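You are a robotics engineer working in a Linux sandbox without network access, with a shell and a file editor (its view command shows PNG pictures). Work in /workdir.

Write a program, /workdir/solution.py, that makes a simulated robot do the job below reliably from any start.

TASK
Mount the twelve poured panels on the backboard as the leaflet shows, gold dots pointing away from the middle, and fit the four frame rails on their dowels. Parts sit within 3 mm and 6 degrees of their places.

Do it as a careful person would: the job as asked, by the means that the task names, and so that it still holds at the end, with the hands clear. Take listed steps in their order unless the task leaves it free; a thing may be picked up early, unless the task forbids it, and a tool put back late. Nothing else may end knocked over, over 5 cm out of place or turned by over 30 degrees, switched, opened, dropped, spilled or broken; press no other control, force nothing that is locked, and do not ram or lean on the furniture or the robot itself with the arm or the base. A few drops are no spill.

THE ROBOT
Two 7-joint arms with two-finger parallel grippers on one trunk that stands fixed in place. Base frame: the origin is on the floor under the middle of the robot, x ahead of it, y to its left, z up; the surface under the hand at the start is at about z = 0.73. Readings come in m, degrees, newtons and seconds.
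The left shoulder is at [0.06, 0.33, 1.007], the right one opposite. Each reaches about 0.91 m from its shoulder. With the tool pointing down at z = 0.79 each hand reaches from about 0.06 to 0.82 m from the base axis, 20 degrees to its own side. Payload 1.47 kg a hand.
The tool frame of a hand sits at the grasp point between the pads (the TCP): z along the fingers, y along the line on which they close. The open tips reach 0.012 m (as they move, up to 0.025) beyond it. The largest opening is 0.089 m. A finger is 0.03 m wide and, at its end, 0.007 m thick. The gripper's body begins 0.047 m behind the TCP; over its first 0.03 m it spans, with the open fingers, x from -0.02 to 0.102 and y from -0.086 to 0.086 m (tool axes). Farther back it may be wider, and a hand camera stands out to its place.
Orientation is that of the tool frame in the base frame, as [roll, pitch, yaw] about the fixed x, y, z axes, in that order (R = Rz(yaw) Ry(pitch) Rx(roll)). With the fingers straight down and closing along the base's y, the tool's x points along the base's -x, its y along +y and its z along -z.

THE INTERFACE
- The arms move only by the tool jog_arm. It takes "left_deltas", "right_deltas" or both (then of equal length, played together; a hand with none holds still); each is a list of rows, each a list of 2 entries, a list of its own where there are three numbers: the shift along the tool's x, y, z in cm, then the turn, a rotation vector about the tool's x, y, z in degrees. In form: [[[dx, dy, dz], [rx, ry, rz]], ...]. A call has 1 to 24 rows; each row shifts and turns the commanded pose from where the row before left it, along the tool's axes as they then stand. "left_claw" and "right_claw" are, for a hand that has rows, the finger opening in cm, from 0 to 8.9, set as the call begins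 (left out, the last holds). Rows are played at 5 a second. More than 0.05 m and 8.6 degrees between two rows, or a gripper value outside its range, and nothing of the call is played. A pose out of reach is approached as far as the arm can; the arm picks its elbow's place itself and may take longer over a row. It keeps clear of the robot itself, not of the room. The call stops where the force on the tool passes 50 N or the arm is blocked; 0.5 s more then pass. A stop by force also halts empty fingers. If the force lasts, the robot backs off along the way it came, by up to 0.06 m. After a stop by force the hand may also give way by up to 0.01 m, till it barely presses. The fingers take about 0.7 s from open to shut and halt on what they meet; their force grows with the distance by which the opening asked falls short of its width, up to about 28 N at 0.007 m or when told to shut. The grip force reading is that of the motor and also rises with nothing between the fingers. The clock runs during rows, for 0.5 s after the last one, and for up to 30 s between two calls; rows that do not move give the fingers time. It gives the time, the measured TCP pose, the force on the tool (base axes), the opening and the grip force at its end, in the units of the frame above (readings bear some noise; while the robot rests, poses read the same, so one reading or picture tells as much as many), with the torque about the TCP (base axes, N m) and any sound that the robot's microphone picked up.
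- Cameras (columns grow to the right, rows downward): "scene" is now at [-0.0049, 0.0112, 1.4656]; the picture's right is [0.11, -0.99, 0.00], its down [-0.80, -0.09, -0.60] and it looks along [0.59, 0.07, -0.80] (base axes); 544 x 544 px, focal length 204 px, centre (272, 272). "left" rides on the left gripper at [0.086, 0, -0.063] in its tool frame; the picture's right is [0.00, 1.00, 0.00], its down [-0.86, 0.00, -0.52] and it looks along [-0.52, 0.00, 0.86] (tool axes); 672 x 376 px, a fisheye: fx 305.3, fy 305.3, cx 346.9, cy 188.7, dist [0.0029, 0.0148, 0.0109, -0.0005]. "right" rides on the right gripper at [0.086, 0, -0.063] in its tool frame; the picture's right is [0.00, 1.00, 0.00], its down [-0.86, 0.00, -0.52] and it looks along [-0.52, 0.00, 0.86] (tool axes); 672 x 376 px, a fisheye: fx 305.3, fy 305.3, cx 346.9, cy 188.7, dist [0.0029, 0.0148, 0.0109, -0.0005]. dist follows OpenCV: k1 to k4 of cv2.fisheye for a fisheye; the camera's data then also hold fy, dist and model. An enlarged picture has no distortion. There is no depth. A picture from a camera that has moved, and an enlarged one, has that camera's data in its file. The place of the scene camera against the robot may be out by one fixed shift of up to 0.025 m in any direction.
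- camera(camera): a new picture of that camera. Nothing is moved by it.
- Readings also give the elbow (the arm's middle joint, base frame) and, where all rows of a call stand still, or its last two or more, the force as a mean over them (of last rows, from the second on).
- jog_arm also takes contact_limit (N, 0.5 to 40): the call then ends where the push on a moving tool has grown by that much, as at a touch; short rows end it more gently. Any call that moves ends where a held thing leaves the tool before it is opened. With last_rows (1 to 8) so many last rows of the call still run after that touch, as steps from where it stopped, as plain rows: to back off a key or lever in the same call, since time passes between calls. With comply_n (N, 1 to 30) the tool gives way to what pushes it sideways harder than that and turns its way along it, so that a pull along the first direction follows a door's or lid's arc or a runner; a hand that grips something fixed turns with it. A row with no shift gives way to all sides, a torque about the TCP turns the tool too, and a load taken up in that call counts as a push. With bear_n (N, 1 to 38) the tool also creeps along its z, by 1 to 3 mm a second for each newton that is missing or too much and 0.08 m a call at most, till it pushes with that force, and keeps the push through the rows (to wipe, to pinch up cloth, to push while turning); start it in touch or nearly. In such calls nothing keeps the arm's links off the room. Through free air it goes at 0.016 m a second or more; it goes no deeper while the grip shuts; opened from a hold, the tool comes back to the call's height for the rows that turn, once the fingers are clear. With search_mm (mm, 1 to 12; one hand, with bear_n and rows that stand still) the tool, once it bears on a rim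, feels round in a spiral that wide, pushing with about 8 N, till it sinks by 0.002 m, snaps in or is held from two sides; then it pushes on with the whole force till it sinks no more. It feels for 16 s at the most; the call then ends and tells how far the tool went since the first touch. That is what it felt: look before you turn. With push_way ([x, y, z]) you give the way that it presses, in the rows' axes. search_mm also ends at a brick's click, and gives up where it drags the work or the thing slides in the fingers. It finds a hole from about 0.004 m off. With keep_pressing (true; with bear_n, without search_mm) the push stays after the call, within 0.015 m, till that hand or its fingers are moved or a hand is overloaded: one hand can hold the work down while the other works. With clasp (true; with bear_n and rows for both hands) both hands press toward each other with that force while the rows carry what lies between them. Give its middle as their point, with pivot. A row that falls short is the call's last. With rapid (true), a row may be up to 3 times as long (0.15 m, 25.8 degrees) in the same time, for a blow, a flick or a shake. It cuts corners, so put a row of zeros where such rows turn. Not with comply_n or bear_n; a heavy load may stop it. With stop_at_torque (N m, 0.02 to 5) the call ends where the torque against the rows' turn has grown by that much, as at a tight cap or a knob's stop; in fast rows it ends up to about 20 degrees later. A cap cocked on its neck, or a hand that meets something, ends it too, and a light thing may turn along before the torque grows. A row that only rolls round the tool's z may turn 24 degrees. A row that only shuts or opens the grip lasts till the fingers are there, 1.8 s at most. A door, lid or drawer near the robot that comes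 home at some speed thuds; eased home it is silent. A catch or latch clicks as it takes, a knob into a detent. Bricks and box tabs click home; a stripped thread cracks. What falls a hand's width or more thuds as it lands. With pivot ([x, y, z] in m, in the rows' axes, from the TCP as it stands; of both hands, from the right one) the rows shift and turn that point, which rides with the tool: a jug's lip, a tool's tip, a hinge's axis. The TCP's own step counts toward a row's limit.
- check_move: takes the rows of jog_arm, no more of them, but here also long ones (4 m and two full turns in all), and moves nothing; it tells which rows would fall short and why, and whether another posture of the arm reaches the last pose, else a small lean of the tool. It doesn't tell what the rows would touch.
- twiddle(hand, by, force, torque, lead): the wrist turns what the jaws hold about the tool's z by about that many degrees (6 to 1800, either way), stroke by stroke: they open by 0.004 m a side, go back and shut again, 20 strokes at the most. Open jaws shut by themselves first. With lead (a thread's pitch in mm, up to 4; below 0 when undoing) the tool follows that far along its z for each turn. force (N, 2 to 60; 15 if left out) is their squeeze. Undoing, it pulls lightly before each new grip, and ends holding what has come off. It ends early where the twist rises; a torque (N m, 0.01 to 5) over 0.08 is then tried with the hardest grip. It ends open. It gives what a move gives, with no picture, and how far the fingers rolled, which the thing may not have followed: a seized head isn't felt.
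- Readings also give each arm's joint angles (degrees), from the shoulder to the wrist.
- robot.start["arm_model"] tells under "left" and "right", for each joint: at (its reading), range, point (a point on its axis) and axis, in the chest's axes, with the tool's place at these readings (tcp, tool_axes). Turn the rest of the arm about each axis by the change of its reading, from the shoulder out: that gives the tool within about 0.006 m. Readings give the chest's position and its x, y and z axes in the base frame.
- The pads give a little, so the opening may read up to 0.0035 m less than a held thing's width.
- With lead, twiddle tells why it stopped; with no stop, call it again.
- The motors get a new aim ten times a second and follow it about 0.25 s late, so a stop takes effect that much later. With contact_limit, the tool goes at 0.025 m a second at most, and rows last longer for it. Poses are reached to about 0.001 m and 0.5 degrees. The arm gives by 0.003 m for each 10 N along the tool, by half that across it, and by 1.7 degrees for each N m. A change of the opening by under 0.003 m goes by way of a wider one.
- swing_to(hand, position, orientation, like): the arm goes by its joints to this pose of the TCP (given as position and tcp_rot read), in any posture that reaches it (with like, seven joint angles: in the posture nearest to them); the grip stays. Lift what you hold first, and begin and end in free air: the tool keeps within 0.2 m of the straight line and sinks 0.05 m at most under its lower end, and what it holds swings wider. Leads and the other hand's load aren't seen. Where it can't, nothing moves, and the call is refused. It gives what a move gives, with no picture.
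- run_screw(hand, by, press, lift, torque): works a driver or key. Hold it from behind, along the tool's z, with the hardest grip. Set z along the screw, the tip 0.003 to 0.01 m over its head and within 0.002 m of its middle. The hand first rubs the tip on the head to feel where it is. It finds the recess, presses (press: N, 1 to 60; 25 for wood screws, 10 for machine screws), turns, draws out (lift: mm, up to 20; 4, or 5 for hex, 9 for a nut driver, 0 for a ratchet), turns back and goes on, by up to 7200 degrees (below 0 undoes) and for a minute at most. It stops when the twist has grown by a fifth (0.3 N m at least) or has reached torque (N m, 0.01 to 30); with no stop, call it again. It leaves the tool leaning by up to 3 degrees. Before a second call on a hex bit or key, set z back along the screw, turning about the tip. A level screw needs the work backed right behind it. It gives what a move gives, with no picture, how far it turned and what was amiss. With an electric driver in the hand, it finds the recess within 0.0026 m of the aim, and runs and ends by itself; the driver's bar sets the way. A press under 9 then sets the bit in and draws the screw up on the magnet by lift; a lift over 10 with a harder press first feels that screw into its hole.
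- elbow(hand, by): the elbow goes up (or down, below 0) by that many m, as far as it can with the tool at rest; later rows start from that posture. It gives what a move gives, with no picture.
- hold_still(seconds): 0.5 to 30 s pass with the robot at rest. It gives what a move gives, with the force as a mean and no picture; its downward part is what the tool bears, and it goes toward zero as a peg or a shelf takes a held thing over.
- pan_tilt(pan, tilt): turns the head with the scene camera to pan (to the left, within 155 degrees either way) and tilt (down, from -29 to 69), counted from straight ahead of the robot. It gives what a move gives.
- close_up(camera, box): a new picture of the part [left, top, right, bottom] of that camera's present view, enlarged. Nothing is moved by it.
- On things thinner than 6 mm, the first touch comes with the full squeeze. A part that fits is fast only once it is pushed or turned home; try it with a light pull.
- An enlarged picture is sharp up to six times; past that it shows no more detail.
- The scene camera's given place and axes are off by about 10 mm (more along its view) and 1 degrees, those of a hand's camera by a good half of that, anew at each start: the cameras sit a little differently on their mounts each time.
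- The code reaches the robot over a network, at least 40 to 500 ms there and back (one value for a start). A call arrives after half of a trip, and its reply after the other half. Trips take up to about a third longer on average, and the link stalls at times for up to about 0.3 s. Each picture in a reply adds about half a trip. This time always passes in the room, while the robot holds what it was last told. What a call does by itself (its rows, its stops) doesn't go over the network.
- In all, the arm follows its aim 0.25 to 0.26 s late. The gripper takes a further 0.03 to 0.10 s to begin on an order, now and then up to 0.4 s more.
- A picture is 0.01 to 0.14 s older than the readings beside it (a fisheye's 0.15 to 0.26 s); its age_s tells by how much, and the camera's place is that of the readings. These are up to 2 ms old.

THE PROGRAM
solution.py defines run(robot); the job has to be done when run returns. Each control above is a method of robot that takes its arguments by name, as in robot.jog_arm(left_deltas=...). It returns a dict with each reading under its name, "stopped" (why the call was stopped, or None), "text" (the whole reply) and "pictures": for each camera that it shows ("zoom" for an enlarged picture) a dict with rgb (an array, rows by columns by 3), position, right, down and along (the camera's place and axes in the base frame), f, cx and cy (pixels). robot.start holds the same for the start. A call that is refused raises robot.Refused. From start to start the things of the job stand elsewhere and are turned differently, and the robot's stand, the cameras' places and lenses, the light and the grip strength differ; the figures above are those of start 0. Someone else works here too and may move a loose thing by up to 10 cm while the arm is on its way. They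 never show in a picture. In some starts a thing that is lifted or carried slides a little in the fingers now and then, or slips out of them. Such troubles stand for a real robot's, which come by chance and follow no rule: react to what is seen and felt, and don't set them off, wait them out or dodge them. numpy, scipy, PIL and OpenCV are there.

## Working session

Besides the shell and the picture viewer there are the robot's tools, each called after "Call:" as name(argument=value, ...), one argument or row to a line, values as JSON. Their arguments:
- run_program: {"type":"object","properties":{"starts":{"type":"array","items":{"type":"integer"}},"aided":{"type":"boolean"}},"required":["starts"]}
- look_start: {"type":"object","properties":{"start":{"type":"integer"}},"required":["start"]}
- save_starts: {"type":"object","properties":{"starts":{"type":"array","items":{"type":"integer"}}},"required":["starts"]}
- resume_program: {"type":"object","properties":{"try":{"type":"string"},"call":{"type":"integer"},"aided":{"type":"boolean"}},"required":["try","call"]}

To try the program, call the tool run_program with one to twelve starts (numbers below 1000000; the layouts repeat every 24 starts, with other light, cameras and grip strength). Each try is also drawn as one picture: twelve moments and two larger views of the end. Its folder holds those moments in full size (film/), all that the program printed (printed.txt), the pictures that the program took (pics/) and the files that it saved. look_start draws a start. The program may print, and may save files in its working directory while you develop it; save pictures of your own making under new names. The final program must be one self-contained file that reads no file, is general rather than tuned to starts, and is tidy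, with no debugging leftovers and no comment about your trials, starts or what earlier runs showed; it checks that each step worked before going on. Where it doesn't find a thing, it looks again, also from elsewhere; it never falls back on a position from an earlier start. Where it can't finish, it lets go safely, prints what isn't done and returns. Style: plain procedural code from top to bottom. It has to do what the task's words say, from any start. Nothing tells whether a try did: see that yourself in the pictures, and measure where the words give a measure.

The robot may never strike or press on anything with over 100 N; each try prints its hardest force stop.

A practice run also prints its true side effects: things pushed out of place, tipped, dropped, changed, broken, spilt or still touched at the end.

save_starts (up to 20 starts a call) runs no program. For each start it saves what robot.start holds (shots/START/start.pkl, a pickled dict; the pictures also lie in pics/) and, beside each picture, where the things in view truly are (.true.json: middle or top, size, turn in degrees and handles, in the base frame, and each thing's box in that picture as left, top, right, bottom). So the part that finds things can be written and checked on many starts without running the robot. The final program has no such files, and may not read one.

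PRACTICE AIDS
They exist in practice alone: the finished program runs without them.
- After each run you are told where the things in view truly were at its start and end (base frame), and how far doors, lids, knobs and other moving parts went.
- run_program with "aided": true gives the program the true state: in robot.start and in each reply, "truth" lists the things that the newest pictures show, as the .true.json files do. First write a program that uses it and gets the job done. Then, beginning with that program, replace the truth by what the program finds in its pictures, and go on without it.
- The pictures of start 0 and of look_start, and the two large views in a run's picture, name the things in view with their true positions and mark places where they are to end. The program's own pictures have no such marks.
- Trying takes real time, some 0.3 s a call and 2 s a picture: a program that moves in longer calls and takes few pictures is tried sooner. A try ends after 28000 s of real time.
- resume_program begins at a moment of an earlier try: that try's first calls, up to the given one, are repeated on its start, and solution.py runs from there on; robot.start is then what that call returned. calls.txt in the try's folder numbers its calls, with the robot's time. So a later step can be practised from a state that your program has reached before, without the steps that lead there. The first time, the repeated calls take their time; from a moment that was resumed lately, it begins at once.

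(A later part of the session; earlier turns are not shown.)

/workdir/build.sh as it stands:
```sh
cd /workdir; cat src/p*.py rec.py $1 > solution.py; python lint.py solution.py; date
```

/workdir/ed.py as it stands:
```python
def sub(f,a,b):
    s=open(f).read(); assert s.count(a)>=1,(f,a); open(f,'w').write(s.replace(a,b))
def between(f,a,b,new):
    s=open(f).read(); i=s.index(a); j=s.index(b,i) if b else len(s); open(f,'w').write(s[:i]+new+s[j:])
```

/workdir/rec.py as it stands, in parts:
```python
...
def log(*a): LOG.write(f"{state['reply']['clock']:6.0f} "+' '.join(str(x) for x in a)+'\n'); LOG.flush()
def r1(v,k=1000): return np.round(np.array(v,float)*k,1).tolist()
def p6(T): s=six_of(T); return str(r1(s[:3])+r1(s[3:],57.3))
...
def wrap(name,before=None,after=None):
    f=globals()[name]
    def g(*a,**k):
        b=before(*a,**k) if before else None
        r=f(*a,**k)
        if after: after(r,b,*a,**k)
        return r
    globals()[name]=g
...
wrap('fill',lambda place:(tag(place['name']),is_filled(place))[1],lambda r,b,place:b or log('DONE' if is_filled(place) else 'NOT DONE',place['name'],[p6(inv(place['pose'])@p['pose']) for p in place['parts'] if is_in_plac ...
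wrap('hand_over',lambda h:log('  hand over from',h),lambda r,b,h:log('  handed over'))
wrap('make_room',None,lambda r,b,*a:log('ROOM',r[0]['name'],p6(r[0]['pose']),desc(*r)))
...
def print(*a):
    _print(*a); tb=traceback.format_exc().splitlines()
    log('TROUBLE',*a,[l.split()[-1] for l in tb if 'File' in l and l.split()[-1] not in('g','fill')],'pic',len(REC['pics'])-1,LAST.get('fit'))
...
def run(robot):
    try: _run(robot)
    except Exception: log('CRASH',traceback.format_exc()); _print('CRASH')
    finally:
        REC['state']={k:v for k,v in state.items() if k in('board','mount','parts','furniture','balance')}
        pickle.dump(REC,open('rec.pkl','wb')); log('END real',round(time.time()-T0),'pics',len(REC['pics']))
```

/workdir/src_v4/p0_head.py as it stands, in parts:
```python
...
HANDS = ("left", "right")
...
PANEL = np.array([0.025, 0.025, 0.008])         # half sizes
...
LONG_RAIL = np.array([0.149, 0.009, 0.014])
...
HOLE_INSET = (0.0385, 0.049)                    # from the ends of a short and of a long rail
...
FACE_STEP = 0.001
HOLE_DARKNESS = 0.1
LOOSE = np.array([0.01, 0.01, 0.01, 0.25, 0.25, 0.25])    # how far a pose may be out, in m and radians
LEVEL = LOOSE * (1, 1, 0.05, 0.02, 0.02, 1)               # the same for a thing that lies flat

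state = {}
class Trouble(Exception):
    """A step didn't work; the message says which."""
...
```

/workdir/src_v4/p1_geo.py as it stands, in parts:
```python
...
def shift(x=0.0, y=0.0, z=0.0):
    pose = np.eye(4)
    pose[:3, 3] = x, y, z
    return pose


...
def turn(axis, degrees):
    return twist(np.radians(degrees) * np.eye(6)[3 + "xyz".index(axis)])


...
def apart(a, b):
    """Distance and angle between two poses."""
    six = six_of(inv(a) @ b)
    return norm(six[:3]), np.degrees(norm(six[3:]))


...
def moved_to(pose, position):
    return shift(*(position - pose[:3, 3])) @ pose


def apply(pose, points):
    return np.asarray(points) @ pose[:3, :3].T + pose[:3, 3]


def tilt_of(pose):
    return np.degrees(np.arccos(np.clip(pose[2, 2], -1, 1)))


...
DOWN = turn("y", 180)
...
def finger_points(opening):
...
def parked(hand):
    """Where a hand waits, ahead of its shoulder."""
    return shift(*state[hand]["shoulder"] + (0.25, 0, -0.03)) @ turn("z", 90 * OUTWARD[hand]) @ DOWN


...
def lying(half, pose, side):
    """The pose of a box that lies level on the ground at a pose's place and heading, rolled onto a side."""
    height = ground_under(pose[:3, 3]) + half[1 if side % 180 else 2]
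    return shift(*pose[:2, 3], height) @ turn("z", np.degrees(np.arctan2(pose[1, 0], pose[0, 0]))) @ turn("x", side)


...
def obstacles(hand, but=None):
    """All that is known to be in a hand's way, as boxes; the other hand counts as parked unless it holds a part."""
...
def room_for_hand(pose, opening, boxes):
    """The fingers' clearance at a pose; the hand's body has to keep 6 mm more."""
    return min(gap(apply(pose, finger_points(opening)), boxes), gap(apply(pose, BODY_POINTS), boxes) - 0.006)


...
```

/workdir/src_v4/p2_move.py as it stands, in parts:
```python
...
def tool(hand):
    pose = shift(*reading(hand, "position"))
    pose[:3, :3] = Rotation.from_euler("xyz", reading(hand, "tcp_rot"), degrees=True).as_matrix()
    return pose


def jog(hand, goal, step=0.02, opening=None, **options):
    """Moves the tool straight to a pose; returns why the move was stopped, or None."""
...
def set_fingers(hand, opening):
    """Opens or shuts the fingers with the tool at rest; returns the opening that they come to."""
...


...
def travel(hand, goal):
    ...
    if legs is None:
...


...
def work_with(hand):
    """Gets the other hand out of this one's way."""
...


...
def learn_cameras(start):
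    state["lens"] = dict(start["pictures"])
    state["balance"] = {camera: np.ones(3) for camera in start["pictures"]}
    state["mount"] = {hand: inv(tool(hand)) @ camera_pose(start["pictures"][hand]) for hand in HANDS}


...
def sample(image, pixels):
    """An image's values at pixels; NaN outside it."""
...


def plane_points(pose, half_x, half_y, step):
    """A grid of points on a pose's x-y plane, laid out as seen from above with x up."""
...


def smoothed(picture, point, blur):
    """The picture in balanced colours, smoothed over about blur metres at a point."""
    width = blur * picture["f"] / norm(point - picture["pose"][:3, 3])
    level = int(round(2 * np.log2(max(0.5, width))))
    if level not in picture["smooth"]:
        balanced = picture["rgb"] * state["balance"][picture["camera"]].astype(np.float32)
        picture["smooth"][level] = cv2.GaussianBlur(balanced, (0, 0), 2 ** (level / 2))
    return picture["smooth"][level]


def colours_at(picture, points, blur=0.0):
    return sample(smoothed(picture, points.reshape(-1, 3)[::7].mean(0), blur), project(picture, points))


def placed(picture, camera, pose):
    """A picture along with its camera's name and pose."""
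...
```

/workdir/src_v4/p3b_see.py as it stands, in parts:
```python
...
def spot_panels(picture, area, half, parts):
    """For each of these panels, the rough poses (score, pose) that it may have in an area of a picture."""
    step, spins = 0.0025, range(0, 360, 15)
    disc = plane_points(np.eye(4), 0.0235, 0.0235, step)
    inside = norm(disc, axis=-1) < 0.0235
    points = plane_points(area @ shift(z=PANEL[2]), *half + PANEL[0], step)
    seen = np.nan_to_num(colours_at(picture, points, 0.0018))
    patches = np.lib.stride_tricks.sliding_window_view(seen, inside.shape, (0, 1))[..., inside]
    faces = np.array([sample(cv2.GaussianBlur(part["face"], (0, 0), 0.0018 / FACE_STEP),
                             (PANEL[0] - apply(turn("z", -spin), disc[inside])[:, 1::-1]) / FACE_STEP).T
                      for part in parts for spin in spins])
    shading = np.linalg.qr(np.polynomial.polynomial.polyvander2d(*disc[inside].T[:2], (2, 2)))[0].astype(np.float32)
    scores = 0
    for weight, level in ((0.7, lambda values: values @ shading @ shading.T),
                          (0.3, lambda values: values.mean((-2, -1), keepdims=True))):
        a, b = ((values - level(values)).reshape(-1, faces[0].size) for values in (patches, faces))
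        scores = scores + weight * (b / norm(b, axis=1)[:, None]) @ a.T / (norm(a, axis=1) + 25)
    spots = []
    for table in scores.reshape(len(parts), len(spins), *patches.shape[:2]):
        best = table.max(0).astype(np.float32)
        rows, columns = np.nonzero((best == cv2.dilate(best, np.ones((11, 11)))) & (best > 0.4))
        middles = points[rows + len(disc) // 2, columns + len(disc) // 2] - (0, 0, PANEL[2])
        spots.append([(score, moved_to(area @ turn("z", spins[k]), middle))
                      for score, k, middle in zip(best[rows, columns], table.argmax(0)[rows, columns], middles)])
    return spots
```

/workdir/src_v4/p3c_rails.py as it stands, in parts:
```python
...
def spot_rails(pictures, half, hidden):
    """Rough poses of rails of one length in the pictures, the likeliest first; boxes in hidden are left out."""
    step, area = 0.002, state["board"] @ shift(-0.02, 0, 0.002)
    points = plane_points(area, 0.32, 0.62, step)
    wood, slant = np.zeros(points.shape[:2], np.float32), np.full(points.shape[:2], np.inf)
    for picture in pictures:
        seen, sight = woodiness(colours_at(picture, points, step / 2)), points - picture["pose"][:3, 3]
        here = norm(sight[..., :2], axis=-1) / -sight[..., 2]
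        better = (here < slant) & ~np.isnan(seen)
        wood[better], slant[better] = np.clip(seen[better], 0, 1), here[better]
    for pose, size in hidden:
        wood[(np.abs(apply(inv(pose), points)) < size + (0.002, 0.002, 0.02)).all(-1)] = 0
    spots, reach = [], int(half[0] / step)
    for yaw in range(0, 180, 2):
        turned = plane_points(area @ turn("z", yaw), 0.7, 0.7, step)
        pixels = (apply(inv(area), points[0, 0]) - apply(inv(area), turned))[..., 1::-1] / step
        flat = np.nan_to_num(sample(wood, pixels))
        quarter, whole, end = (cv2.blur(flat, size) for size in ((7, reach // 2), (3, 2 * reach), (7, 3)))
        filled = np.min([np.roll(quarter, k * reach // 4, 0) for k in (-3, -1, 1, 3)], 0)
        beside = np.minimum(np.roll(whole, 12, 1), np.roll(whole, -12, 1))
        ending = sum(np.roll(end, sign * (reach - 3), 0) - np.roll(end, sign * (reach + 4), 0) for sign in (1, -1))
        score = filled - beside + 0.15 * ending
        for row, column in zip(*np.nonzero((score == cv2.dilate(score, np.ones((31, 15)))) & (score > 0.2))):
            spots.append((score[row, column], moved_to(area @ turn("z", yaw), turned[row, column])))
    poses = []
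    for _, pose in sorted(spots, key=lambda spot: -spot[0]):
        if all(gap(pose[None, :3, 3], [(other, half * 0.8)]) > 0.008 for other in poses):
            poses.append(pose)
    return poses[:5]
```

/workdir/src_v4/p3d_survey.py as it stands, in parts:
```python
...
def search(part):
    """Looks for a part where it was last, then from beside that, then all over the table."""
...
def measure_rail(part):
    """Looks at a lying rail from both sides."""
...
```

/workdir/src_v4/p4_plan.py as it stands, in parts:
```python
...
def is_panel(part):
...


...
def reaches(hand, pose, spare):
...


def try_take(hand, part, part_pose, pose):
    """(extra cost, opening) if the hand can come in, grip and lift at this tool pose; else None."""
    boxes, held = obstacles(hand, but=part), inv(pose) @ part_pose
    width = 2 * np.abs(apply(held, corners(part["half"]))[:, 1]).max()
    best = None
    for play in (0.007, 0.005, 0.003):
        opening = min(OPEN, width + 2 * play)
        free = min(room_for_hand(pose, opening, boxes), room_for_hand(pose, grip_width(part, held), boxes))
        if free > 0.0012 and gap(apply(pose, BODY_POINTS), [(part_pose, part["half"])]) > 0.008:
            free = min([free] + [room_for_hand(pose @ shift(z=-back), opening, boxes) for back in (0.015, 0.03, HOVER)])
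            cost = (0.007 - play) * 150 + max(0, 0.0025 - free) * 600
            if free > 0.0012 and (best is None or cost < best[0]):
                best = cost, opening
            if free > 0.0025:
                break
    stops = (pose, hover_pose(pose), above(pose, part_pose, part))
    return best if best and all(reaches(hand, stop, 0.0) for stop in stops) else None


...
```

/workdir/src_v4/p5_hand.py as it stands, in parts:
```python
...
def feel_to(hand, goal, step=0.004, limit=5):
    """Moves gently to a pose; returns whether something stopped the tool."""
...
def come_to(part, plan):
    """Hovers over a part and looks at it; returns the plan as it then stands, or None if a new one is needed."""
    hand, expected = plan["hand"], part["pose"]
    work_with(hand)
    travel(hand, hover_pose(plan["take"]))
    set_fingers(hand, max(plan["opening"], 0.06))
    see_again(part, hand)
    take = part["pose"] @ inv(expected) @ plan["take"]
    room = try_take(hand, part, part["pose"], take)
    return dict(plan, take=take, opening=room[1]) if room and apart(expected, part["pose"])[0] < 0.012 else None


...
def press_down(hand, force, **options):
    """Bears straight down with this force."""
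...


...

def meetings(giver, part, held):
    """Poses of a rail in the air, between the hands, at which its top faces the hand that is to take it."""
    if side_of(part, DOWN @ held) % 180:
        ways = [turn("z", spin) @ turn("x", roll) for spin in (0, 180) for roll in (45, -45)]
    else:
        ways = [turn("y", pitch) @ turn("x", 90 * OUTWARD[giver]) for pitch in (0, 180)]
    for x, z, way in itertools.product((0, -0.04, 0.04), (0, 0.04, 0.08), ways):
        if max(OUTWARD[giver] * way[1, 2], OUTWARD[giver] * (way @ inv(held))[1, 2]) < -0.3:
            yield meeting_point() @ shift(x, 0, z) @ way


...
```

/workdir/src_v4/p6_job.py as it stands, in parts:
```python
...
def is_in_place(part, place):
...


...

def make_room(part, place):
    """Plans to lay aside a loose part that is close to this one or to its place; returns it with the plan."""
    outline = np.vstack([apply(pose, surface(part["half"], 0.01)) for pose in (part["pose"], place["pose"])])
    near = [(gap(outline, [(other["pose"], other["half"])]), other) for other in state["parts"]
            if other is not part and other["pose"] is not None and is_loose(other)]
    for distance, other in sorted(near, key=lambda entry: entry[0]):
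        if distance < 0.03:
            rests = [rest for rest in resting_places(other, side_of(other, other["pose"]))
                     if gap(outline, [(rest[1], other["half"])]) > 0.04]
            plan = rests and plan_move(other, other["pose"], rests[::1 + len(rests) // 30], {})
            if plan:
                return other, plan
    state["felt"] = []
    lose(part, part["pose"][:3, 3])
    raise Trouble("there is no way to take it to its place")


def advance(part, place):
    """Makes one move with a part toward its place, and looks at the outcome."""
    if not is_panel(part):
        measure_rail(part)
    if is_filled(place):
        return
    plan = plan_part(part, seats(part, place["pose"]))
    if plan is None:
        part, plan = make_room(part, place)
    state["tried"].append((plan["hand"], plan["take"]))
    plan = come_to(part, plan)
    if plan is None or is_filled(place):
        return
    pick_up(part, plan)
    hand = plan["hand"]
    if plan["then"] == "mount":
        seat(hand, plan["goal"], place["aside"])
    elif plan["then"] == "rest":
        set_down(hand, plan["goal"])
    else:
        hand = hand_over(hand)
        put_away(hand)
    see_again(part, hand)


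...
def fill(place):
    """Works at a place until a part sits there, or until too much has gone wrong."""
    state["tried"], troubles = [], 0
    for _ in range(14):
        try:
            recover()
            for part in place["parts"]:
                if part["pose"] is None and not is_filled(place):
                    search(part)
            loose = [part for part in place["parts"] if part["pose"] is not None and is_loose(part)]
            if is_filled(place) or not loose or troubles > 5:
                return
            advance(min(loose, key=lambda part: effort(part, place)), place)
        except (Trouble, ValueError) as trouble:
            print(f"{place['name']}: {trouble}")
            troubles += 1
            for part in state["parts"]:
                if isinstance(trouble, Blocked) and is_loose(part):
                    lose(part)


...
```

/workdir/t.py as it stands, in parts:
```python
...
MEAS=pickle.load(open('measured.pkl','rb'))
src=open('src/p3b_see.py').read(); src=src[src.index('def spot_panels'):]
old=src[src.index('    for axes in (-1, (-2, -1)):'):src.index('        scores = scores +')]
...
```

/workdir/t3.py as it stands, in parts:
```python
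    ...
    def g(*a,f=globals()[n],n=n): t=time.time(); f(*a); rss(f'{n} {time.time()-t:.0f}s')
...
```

```bash
cd /workdir; cat > e1.py <<'E'
exec(open('ed.py').read())
sub('src/p0_head.py','''HOLE_DARKNESS = 0.1
''','''HOLE_DARKNESS = 0.1
SMOOTHED_KEPT = 10                              # pictures, to bound the memory that they take
''')
between('src/p2_move.py','''    if level not in picture["smooth"]:''','''def colours_at''','''    if level not in picture["smooth"]:
        balanced = picture["rgb"] * state["balance"][picture["camera"]].astype(np.float32)
        picture["smooth"][level] = cv2.GaussianBlur(balanced, (0, 0), 2 ** (level / 2))
        state["smoothed"].append((picture["smooth"], level))
        if len(state["smoothed"]) > SMOOTHED_KEPT:
            versions, oldest = state["smoothed"].pop(0)
            del versions[oldest]
    return picture["smooth"][level]


''')
sub('src/p2_move.py','''    state["lens"] = dict(start["pictures"])
''','''    state["lens"], state["smoothed"] = dict(start["pictures"]), []
''')
between('src/p3b_see.py','''    patches = np.lib.stride_tricks''','''        best = table.max(0)''','''    faces = np.array([sample(cv2.GaussianBlur(part["face"], (0, 0), 0.0018 / FACE_STEP),
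                             (PANEL[0] - apply(turn("z", -spin), disc[inside])[:, 1::-1]) / FACE_STEP).T
                      for part in parts for spin in spins])
    shading = np.linalg.qr(np.polynomial.polynomial.polyvander2d(*disc[inside].T[:2], (2, 2)))[0].astype(np.float32)

    def features(discs, grain):
        """The discs' colours without their shading, and without their mean, as rows of about unit length."""
        kinds = discs - discs @ shading @ shading.T, discs - discs.mean((1, 2), keepdims=True)
        rows = [kind.reshape(len(discs), -1) for kind in kinds]
        return np.hstack([weight ** 0.5 * row / (norm(row, axis=1)[:, None] + grain)
                          for weight, row in zip((0.7, 0.3), rows)])

    wanted = features(faces, 0)
    scores = np.stack([wanted @ features(strip[..., inside], 25).T
                       for strip in np.lib.stride_tricks.sliding_window_view(seen, inside.shape, (0, 1))], 1)
    spots = []
    for table in scores.reshape(len(parts), len(spins), *scores.shape[1:]):
''')
sub('src/p4_plan.py','def try_take(hand, part, part_pose, pose):','def try_take(hand, part, part_pose, pose, margin=0.0012):')
sub('src/p4_plan.py','if free > 0.0012 and','if free > margin and')
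sub('src/p5_hand.py','room = try_take(hand, part, part["pose"], take)','room = try_take(hand, part, part["pose"], take, 0.0002)')
sub('src/p5_hand.py','''def meetings(''','''def feel_height(part, point):
    """Presses down on a part at a point with shut fingers; returns by how much it stands higher than that."""
    touches = []
    for hand, lean, yaw in itertools.product(HANDS, (0, 12, 24, 36), range(0, 360, 45)):
        way = turn("z", yaw) @ DOWN @ turn("y", lean)
        tips = apply(way, finger_points(0))
        pose = shift(*point - tips[tips[:, 2] < tips[:, 2].min() + 1e-4].mean(0)) @ way
        touches.append((lean / 12 + np.dot(apart(tool(hand), pose), (2, 0.003)), hand, pose))
    for _, hand, pose in sorted(touches, key=lambda touch: touch[0]):
        over, under = shift(z=0.03) @ pose, shift(z=-0.006) @ pose
        if (all(reaches(hand, stop, 0.003) for stop in (over, under))
                and room_for_hand(pose, 0, obstacles(hand, but=part)) > 0.003):
            work_with(hand)
            set_fingers(hand, 0)
            travel(hand, over)
            if feel_to(hand, under, 0.003):
                press_down(hand, 12)
            height = (tool(hand) - pose)[2, 3]
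            jog(hand, over, 0.01)
            return height
    raise Trouble("no hand reaches it to press it home")


def meetings(''')
sub('src/p6_job.py','''def make_room(''','''def press_home(part, place):
    """Presses a rail that seems to be in its place down over each dowel; its height and slope are then as felt."""
    if not is_panel(part) and is_in_place(part, place):
        half = part["half"]
        level, span = lying(half, part["pose"], 0), half[0] - HOLE_INSET[half is LONG_RAIL]
        ahead, behind = (feel_height(part, apply(level, (x, 0, half[2]))) for x in (span, -span))
        pitch = np.degrees(np.arctan((behind - ahead) / (2 * span)))
        part["pose"] = level @ shift(z=(ahead + behind) / 2) @ turn("y", pitch)


def make_room(''')
sub('src/p6_job.py','''        measure_rail(part)
    if is_filled''','''        measure_rail(part)
        press_home(part, place)
    if is_filled''')
sub('src/p6_job.py','''                    search(part)
''','''                    search(part)
                press_home(part, place)
''')
sub('rec.py',"wrap('hand_over'","wrap('feel_height',None,lambda r,b,part,point:log('  height',r1([r]),r1(point),[(h,round(180-tilt_of(tool(h)))) for h in HANDS if apart(tool(h),parked(h))[0]>0.02]))\nwrap('hand_over'")
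sub('rec.py',"log('END real',round(time.time()-T0),","import resource; log('END real',round(time.time()-T0),'MB',resource.getrusage(resource.RUSAGE_SELF).ru_maxrss//1024,")
E
python e1.py; export OMP_NUM_THREADS=1 OPENBLAS_NUM_THREADS=1; python t3.py; cat drop.py
```

```text
imports 80 MB peak rss
find_board 115 MB peak rss
0.15407050043010134 [643.2, 100.1, 753.6, 0.0, 0.0, 0.2]
cal 170 MB peak rss
leaflet 174 MB peak rss
find_panels 10s 210 MB peak rss
find_rails 14s 295 MB peak rss
find_rails 11s 296 MB peak rss
panel 1 of row 1 [567.5, -321.9, 754.7, 7.4, 7.2, 166.5]
panel 2 of row 1 [584.8, 532.3, 755.9, -3.2, -0.5, 88.2]
panel 3 of row 1 [748.8, -103.8, 751.1, -0.0, -0.0, 94.7]
panel 4 of row 1 [784.5, 371.7, 748.9, -13.3, 8.0, -136.9]
panel 1 of row 2 [552.7, -214.7, 752.4, 0.1, 0.1, -69.3]
panel 2 of row 2 [593.8, 441.6, 751.9, 0.0, 0.1, 34.7]
panel 3 of row 2 [745.5, -192.1, 754.2, -0.1, -2.7, -68.8]
panel 4 of row 2 [759.3, 473.9, 754.5, 0.9, 1.4, 116.5]
panel 1 of row 3 [674.9, 545.1, 752.2, -17.0, 17.7, 93.3]
panel 2 of row 3 [642.1, -173.3, 752.4, 0.3, 0.1, 67.8]
panel 3 of row 3 [496.2, 482.8, 758.8, -9.6, 0.7, -115.5]
panel 4 of row 3 [448.3, -309.0, 752.0, -0.0, 0.1, -67.5]
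long rail [548.6, 360.1, 757.4, -0.2, 0.0, 5.8]
short rail [710.5, -315.7, 757.0, -0.1, -0.2, -1.4]
long rail [457.6, -64.6, 757.4, 0.1, 0.3, 90.3]
short rail [627.7, 299.8, 757.9, -0.2, -0.3, 0.1]


RNG=np.random.default_rng(int(time.time()*1000)%100000); DROPS={}
_travel=travel
def travel(hand,goal):
    load=state[hand]['load']
    if load and DROPS.get(id(load[0]),0)<(1 if is_panel(load[0]) else 2) and RNG.random()<(0.3 if is_panel(load[0]) else 0.7):
        legs=route_from_here(hand,goal,400); steps=[s for l in legs or [] for s in l]
        if len(steps)>2:
            DROPS[id(load[0])]=DROPS.get(id(load[0]),0)+1
            k=int(len(steps)*RNG.uniform(0.4,1)); k=min(max(k,1),len(steps)-1)
            for s in steps[:k]: swing(hand,*s)
            log('DROP',load[0]['name'],p6(inv(state['board'])@tool(hand)@load[1]))
            jog(hand,steps[k][0],0.012,opening=float(reading(hand,'width'))+0.004)
            set_fingers(hand,0)
            if still_holds(hand): log('still held')
            else: raise Trouble('dropped on purpose')
    _travel(hand,goal)
```

```bash
cd /workdir; export OMP_NUM_THREADS=1 OPENBLAS_NUM_THREADS=1; cat > t5.py <<'E'
exec(open('off.py').read())
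step=0.002; area=shift(0.5,0.1,0.7)@turn('z',3); points=plane_points(area,0.32,0.62,step)
wood=cv2.GaussianBlur(np.random.rand(*points.shape[:2]).astype(np.float32),(0,0),2)
for yaw in (20,100):
    turned = plane_points(area @ turn("z", yaw), 0.7, 0.7, step)
    pixels = (apply(inv(area), points[0, 0]) - apply(inv(area), turned))[..., 1::-1] / step
    flat = np.nan_to_num(sample(wood, pixels))
    middle=turned.shape[0]//2
    for s in (1,-1):
        warp = cv2.getRotationMatrix2D((middle, middle), s*yaw, 1)
        warp[:, 2] += np.array(wood.shape[::-1]) // 2 - middle
        f2=cv2.warpAffine(wood, warp, (2*middle+1,)*2, flags=cv2.INTER_LINEAR | cv2.WARP_INVERSE_MAP)
        print(turned.shape,yaw,s,np.abs(f2-flat).mean())
    print(turned[100,200],(area@turn('z',yaw)@shift((middle-100)*step,(middle-200)*step))[:3,3])
E
python t5.py
```

```text
(699, 699, 3) 20 1 0.0009621097
(699, 699, 3) 20 -1 0.12627405
[0.842  0.5689 0.7   ] [0.842  0.5689 0.7   ]
(699, 699, 3) 100 1 0.000961653
(699, 699, 3) 100 -1 0.083178535
[0.0976 0.5182 0.7   ] [0.0976 0.5182 0.7   ]
```

```bash
cd /workdir; export OMP_NUM_THREADS=1 OPENBLAS_NUM_THREADS=1; cat > e2.py <<'E'
exec(open('ed.py').read())
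between('src/p3c_rails.py','''    spots, reach = [], int(half[0] / step)''','''        quarter, whole, end''','''    spots, reach, middle = [], int(half[0] / step), int(0.7 / step)
    for yaw in range(0, 180, 2):
        warp = cv2.getRotationMatrix2D((middle, middle), yaw, 1)
        warp[:, 2] += np.array(wood.shape[::-1]) // 2 - middle
        flat = cv2.warpAffine(wood, warp, (2 * middle + 1,) * 2, flags=cv2.INTER_LINEAR | cv2.WARP_INVERSE_MAP)
''')
sub('src/p3c_rails.py','''            spots.append((score[row, column], moved_to(area @ turn("z", yaw), turned[row, column])))
''','''            pose = area @ turn("z", yaw) @ shift((middle - row) * step, (middle - column) * step)
            spots.append((score[row, column], pose))
''')
E
python e2.py; python t3.py | tail -22 | grep -v panel; cat > proud.py <<'E'


SPOILT=set(); _seat=seat
def seat(hand,goal,aside):
    part,held=state[hand]['load']
    if is_panel(part) or id(part) in SPOILT or len(SPOILT)%2==NSKIP:
        SPOILT.add(id(part)); return _seat(hand,goal,aside)
    SPOILT.add(id(part)); half=part['half']; span=half[0]-HOLE_INSET[half is LONG_RAIL]
    sign=np.sign(inv(held)[0,3]) or 1; pivot=shift(sign*span)
    out=(goal[:3,3]-state['board'][:3,3])*(1,1,0)
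    bad=max((goal@pivot@turn('z',a*np.degrees(0.0034/(2*span)))@inv(pivot) for a in (1,-1)),key=lambda g:g[:3,3]@out)
    log('SPOIL',p6(inv(goal)@bad))
    global short_of
    keep=short_of; short_of=lambda h,g:min(keep(h,g),0)
    try: _seat(hand,bad,aside)
    finally: short_of=keep
NSKIP=5
_complete=complete
def complete(places):
    if len(places)>12: _complete(places[12:])
E
sh build.sh proud.py
```

```text
0.15407050043010134 [643.2, 100.1, 753.6, 0.0, 0.0, 0.2]
cal 171 MB peak rss
leaflet 178 MB peak rss
find_rails 7s 223 MB peak rss
find_rails 4s 224 MB peak rss
long rail [548.6, 360.1, 757.4, -0.2, 0.0, 5.8]
short rail [710.5, -315.7, 757.0, -0.1, -0.2, -1.4]
long rail [457.6, -64.6, 757.4, 0.1, 0.3, 90.3]
short rail [627.7, 299.8, 757.9, -0.2, -0.3, 0.1]
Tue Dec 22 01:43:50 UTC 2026
```

Call:
run_program(
  starts=[145,146,147,148],
  aided=true,
)

```text
start 145: the program ran to its end; ended at 1021 s after 566 calls; force stops 0; side effects: none; picture: runs/020_start145/film.png
truly, at the start (base frame, m): purple poured panel middle [0.57, -0.323, 0.749], turned 77.0 degrees; blue poured panel middle [0.588, 0.533, 0.749], turned -1.0 degrees; teal poured panel middle [0.751, -0.104, 0.749], turned 4.0 degrees; green poured panel middle [0.787, 0.371, 0.745], turned 131.0 degrees; pink poured panel middle [0.555, -0.215, 0.749], turned -160.0 degrees; black poured panel middle [0.596, 0.442, 0.749], turned -55.0 degrees; white poured panel middle [0.747, -0.193, 0.749], turned -159.0 degrees; yellow poured panel middle [0.762, 0.474, 0.749], turned 26.0 degrees; red poured panel middle [0.677, 0.546, 0.747], turned 4.0 degrees; orange poured panel middle [0.644, -0.173, 0.749], turned -23.0 degrees; brown poured panel middle [0.498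, 0.484, 0.749], turned 154.0 degrees; grey poured panel middle [0.45, -0.309, 0.749], turned -158.0 degrees; long frame rail middle [0.551, 0.36, 0.755], turned 6.0 degrees; long frame rail middle [0.46, -0.065, 0.755], turned -90.0 degrees; short frame rail middle [0.63, 0.3, 0.755], turned 0.0 degrees; short frame rail middle [0.712, -0.316, 0.755], turned -2.0 degrees
truly, at the end (base frame, m): purple poured panel middle [0.57, -0.323, 0.749], turned 77.0 degrees; blue poured panel middle [0.588, 0.533, 0.749], turned -1.0 degrees; teal poured panel middle [0.751, -0.104, 0.749], turned 4.0 degrees; green poured panel middle [0.787, 0.371, 0.745], turned 131.0 degrees; pink poured panel middle [0.555, -0.215, 0.749], turned -160.0 degrees; black poured panel middle [0.596, 0.442, 0.749], turned -56.0 degrees; white poured panel middle [0.747, -0.193, 0.749], turned -160.0 degrees; yellow poured panel middle [0.762, 0.474, 0.749], turned 26.0 degrees; red poured panel middle [0.677, 0.547, 0.747], turned 3.0 degrees; orange poured panel middle [0.644, -0.173, 0.749], turned -23.0 degrees; brown poured panel middle [0.498, 0.484, 0.749], turned 153.0 degrees; grey poured panel middle [0.45, -0.309, 0.749], turned -158.0 degrees; long frame rail middle [0.754, 0.1, 0.765], turned -90.0 degrees; long frame rail middle [0.538, 0.1, 0.765], turned 90.0 degrees; short frame rail middle [0.646, 0.24, 0.765], turned 0.0 degrees; short frame rail middle [0.646, -0.04, 0.765], turned 0.0 degrees
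Not done: panel 1 of row 1, panel 2 of row 1, panel 3 of row 1, panel 4 of row 1, panel 1 of row 2, panel 2 of row 2, panel 3 of row 2, panel 4 of row 2, panel 1 of row 3, panel 2 of row 3, panel 3 of row 3, panel 4 of row 3.

start 146: the program ran to its end; ended at 1188 s after 599 calls; force stops 0; side effects: none; picture: runs/020_start146/film.png
truly, at the start (base frame, m): purple poured panel middle [0.453, -0.303, 0.749], turned -161.0 degrees; blue poured panel middle [0.609, 0.308, 0.749], turned 167.0 degrees; teal poured panel middle [0.534, -0.288, 0.749], turned -122.0 degrees; green poured panel middle [0.433, 0.459, 0.749], turned -151.0 degrees; pink poured panel middle [0.537, -0.396, 0.748], turned 36.0 degrees; black poured panel middle [0.373, 0.378, 0.749], turned -27.0 degrees; white poured panel middle [0.624, -0.358, 0.748], turned -160.0 degrees; yellow poured panel middle [0.582, 0.456, 0.749], turned -55.0 degrees; red poured panel middle [0.526, 0.302, 0.749], turned -79.0 degrees; orange poured panel middle [0.566, -0.159, 0.749], turned -112.0 degrees; brown poured panel middle [0.318, 0.464, 0.749], turned 96.0 degrees; grey poured panel middle [0.411, -0.393, 0.748], turned 164.0 degrees; long frame rail middle [0.31, 0.215, 0.755], turned -90.0 degrees; long frame rail middle [0.31, -0.115, 0.755], turned -90.0 degrees; short frame rail middle [0.48, 0.25, 0.755], turned 0.0 degrees; short frame rail middle [0.364, -0.228, 0.755], turned 92.0 degrees
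truly, at the end (base frame, m): purple poured panel middle [0.453, -0.303, 0.749], turned -161.0 degrees; blue poured panel middle [0.609, 0.308, 0.749], turned 167.0 degrees; teal poured panel middle [0.534, -0.288, 0.749], turned -122.0 degrees; green poured panel middle [0.433, 0.459, 0.749], turned -151.0 degrees; pink poured panel middle [0.537, -0.397, 0.747], turned 36.0 degrees; black poured panel middle [0.373, 0.378, 0.749], turned -27.0 degrees; white poured panel middle [0.625, -0.358, 0.748], turned -160.0 degrees; yellow poured panel middle [0.582, 0.456, 0.749], turned -55.0 degrees; red poured panel middle [0.526, 0.301, 0.749], turned -77.0 degrees; orange poured panel middle [0.566, -0.159, 0.749], turned -112.0 degrees; brown poured panel middle [0.318, 0.464, 0.749], turned 96.0 degrees; grey poured panel middle [0.411, -0.394, 0.748], turned 164.0 degrees; long frame rail middle [0.388, 0.05, 0.765], turned 90.0 degrees; long frame rail middle [0.604, 0.049, 0.765], turned -90.0 degrees; short frame rail middle [0.496, -0.09, 0.765], turned 180.0 degrees; short frame rail middle [0.496, 0.19, 0.765], turned 0.0 degrees
the far rail: it isn't where it was
Not done: panel 1 of row 1, panel 2 of row 1, panel 3 of row 1, panel 4 of row 1, panel 1 of row 2, panel 2 of row 2, panel 3 of row 2, panel 4 of row 2, panel 1 of row 3, panel 2 of row 3, panel 3 of row 3, panel 4 of row 3.

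start 147: the program ran to its end; ended at 841 s after 507 calls; force stops 0; side effects: none; picture: runs/020_start147/film.png
truly, at the start (base frame, m): purple poured panel middle [0.547, -0.38, 0.749], turned -77.0 degrees; blue poured panel middle [0.6, 0.315, 0.749], turned 2.0 degrees; teal poured panel middle [0.377, -0.375, 0.749], turned -101.0 degrees; green poured panel middle [0.701, 0.35, 0.744], turned 143.0 degrees; pink poured panel middle [0.631, -0.216, 0.749], turned 146.0 degrees; black poured panel middle [0.336, 0.433, 0.749], turned -24.0 degrees; white poured panel middle [0.652, -0.381, 0.749], turned 11.0 degrees; yellow poured panel middle [0.595, 0.444, 0.749], turned -84.0 degrees; red poured panel middle [0.413, 0.395, 0.749], turned -90.0 degrees; orange poured panel middle [0.7, -0.302, 0.744], turned 31.0 degrees; brown poured panel middle [0.464, 0.499, 0.747], turned -166.0 degrees; grey poured panel middle [0.514, -0.3, 0.749], turned -14.0 degrees; long frame rail middle [0.36, 0.215, 0.755], turned -90.0 degrees; long frame rail middle [0.36, -0.115, 0.755], turned -90.0 degrees; short frame rail middle [0.53, 0.25, 0.755], turned 0.0 degrees; short frame rail middle [0.482, -0.174, 0.755], turned -6.0 degrees
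truly, at the end (base frame, m): purple poured panel middle [0.547, -0.38, 0.749], turned -77.0 degrees; blue poured panel middle [0.6, 0.315, 0.749], turned 2.0 degrees; teal poured panel middle [0.377, -0.375, 0.749], turned -101.0 degrees; green poured panel middle [0.701, 0.35, 0.744], turned 143.0 degrees; pink poured panel middle [0.631, -0.216, 0.749], turned 146.0 degrees; black poured panel middle [0.336, 0.433, 0.749], turned -24.0 degrees; white poured panel middle [0.652, -0.381, 0.749], turned 11.0 degrees; yellow poured panel middle [0.595, 0.444, 0.749], turned -84.0 degrees; red poured panel middle [0.413, 0.395, 0.749], turned -90.0 degrees; orange poured panel middle [0.7, -0.302, 0.744], turned 31.0 degrees; brown poured panel middle [0.464, 0.499, 0.746], turned -167.0 degrees; grey poured panel middle [0.514, -0.3, 0.749], turned -14.0 degrees; long frame rail middle [0.437, 0.05, 0.765], turned 90.0 degrees; long frame rail middle [0.654, 0.05, 0.765], turned -90.0 degrees; short frame rail middle [0.546, 0.19, 0.765], turned 0.0 degrees; short frame rail middle [0.546, -0.09, 0.765], turned 0.0 degrees
Not done: panel 1 of row 1, panel 2 of row 1, panel 3 of row 1, panel 4 of row 1, panel 1 of row 2, panel 2 of row 2, panel 3 of row 2, panel 4 of row 2, panel 1 of row 3, panel 2 of row 3, panel 3 of row 3, panel 4 of row 3.

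start 148: the program ran to its end; ended at 1024 s after 575 calls; force stops 0; side effects: none; picture: runs/020_start148/film.png
truly, at the start (base frame, m): purple poured panel middle [0.738, -0.119, 0.744], turned 1.0 degrees; blue poured panel middle [0.393, 0.513, 0.749], turned -165.0 degrees; teal poured panel middle [0.553, -0.121, 0.749], turned -84.0 degrees; green poured panel middle [0.483, 0.517, 0.749], turned 168.0 degrees; pink poured panel middle [0.639, -0.28, 0.749], turned 83.0 degrees; black poured panel middle [0.559, 0.417, 0.749], turned 21.0 degrees; white poured panel middle [0.732, -0.198, 0.746], turned 75.0 degrees; yellow poured panel middle [0.692, 0.544, 0.749], turned 156.0 degrees; red poured panel middle [0.578, 0.57, 0.749], turned 17.0 degrees; orange poured panel middle [0.482, -0.225, 0.749], turned -88.0 degrees; brown poured panel middle [0.657, 0.426, 0.749], turned -53.0 degrees; grey poured panel middle [0.48, -0.115, 0.749], turned -177.0 degrees; long frame rail middle [0.364, 0.237, 0.744], turned 92.0 degrees; long frame rail middle [0.39, -0.137, 0.755], turned 96.0 degrees; short frame rail middle [0.452, 0.194, 0.755], turned -88.0 degrees; short frame rail middle [0.58, -0.05, 0.755], turned 0.0 degrees
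truly, at the end (base frame, m): purple poured panel middle [0.738, -0.119, 0.744], turned 0.0 degrees; blue poured panel middle [0.393, 0.513, 0.749], turned -165.0 degrees; teal poured panel middle [0.553, -0.121, 0.749], turned -84.0 degrees; green poured panel middle [0.483, 0.517, 0.749], turned 168.0 degrees; pink poured panel middle [0.639, -0.28, 0.749], turned 83.0 degrees; black poured panel middle [0.559, 0.417, 0.749], turned 21.0 degrees; white poured panel middle [0.733, -0.198, 0.746], turned 75.0 degrees; yellow poured panel middle [0.692, 0.544, 0.749], turned 156.0 degrees; red poured panel middle [0.578, 0.57, 0.749], turned 17.0 degrees; orange poured panel middle [0.482, -0.225, 0.749], turned -88.0 degrees; brown poured panel middle [0.657, 0.426, 0.749], turned -53.0 degrees; grey poured panel middle [0.48, -0.115, 0.749], turned -177.0 degrees; long frame rail middle [0.488, 0.151, 0.765], turned -90.0 degrees; long frame rail middle [0.704, 0.15, 0.765], turned -90.0 degrees; short frame rail middle [0.597, 0.29, 0.765], turned -180.0 degrees; short frame rail middle [0.596, 0.011, 0.765], turned 0.0 degrees
the left rail: it has slipped out
Not done: panel 1 of row 1, panel 2 of row 1, panel 3 of row 1, panel 4 of row 1, panel 1 of row 2, panel 2 of row 2, panel 3 of row 2, panel 4 of row 2, panel 1 of row 3, panel 2 of row 3, panel 3 of row 3, panel 4 of row 3.
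```

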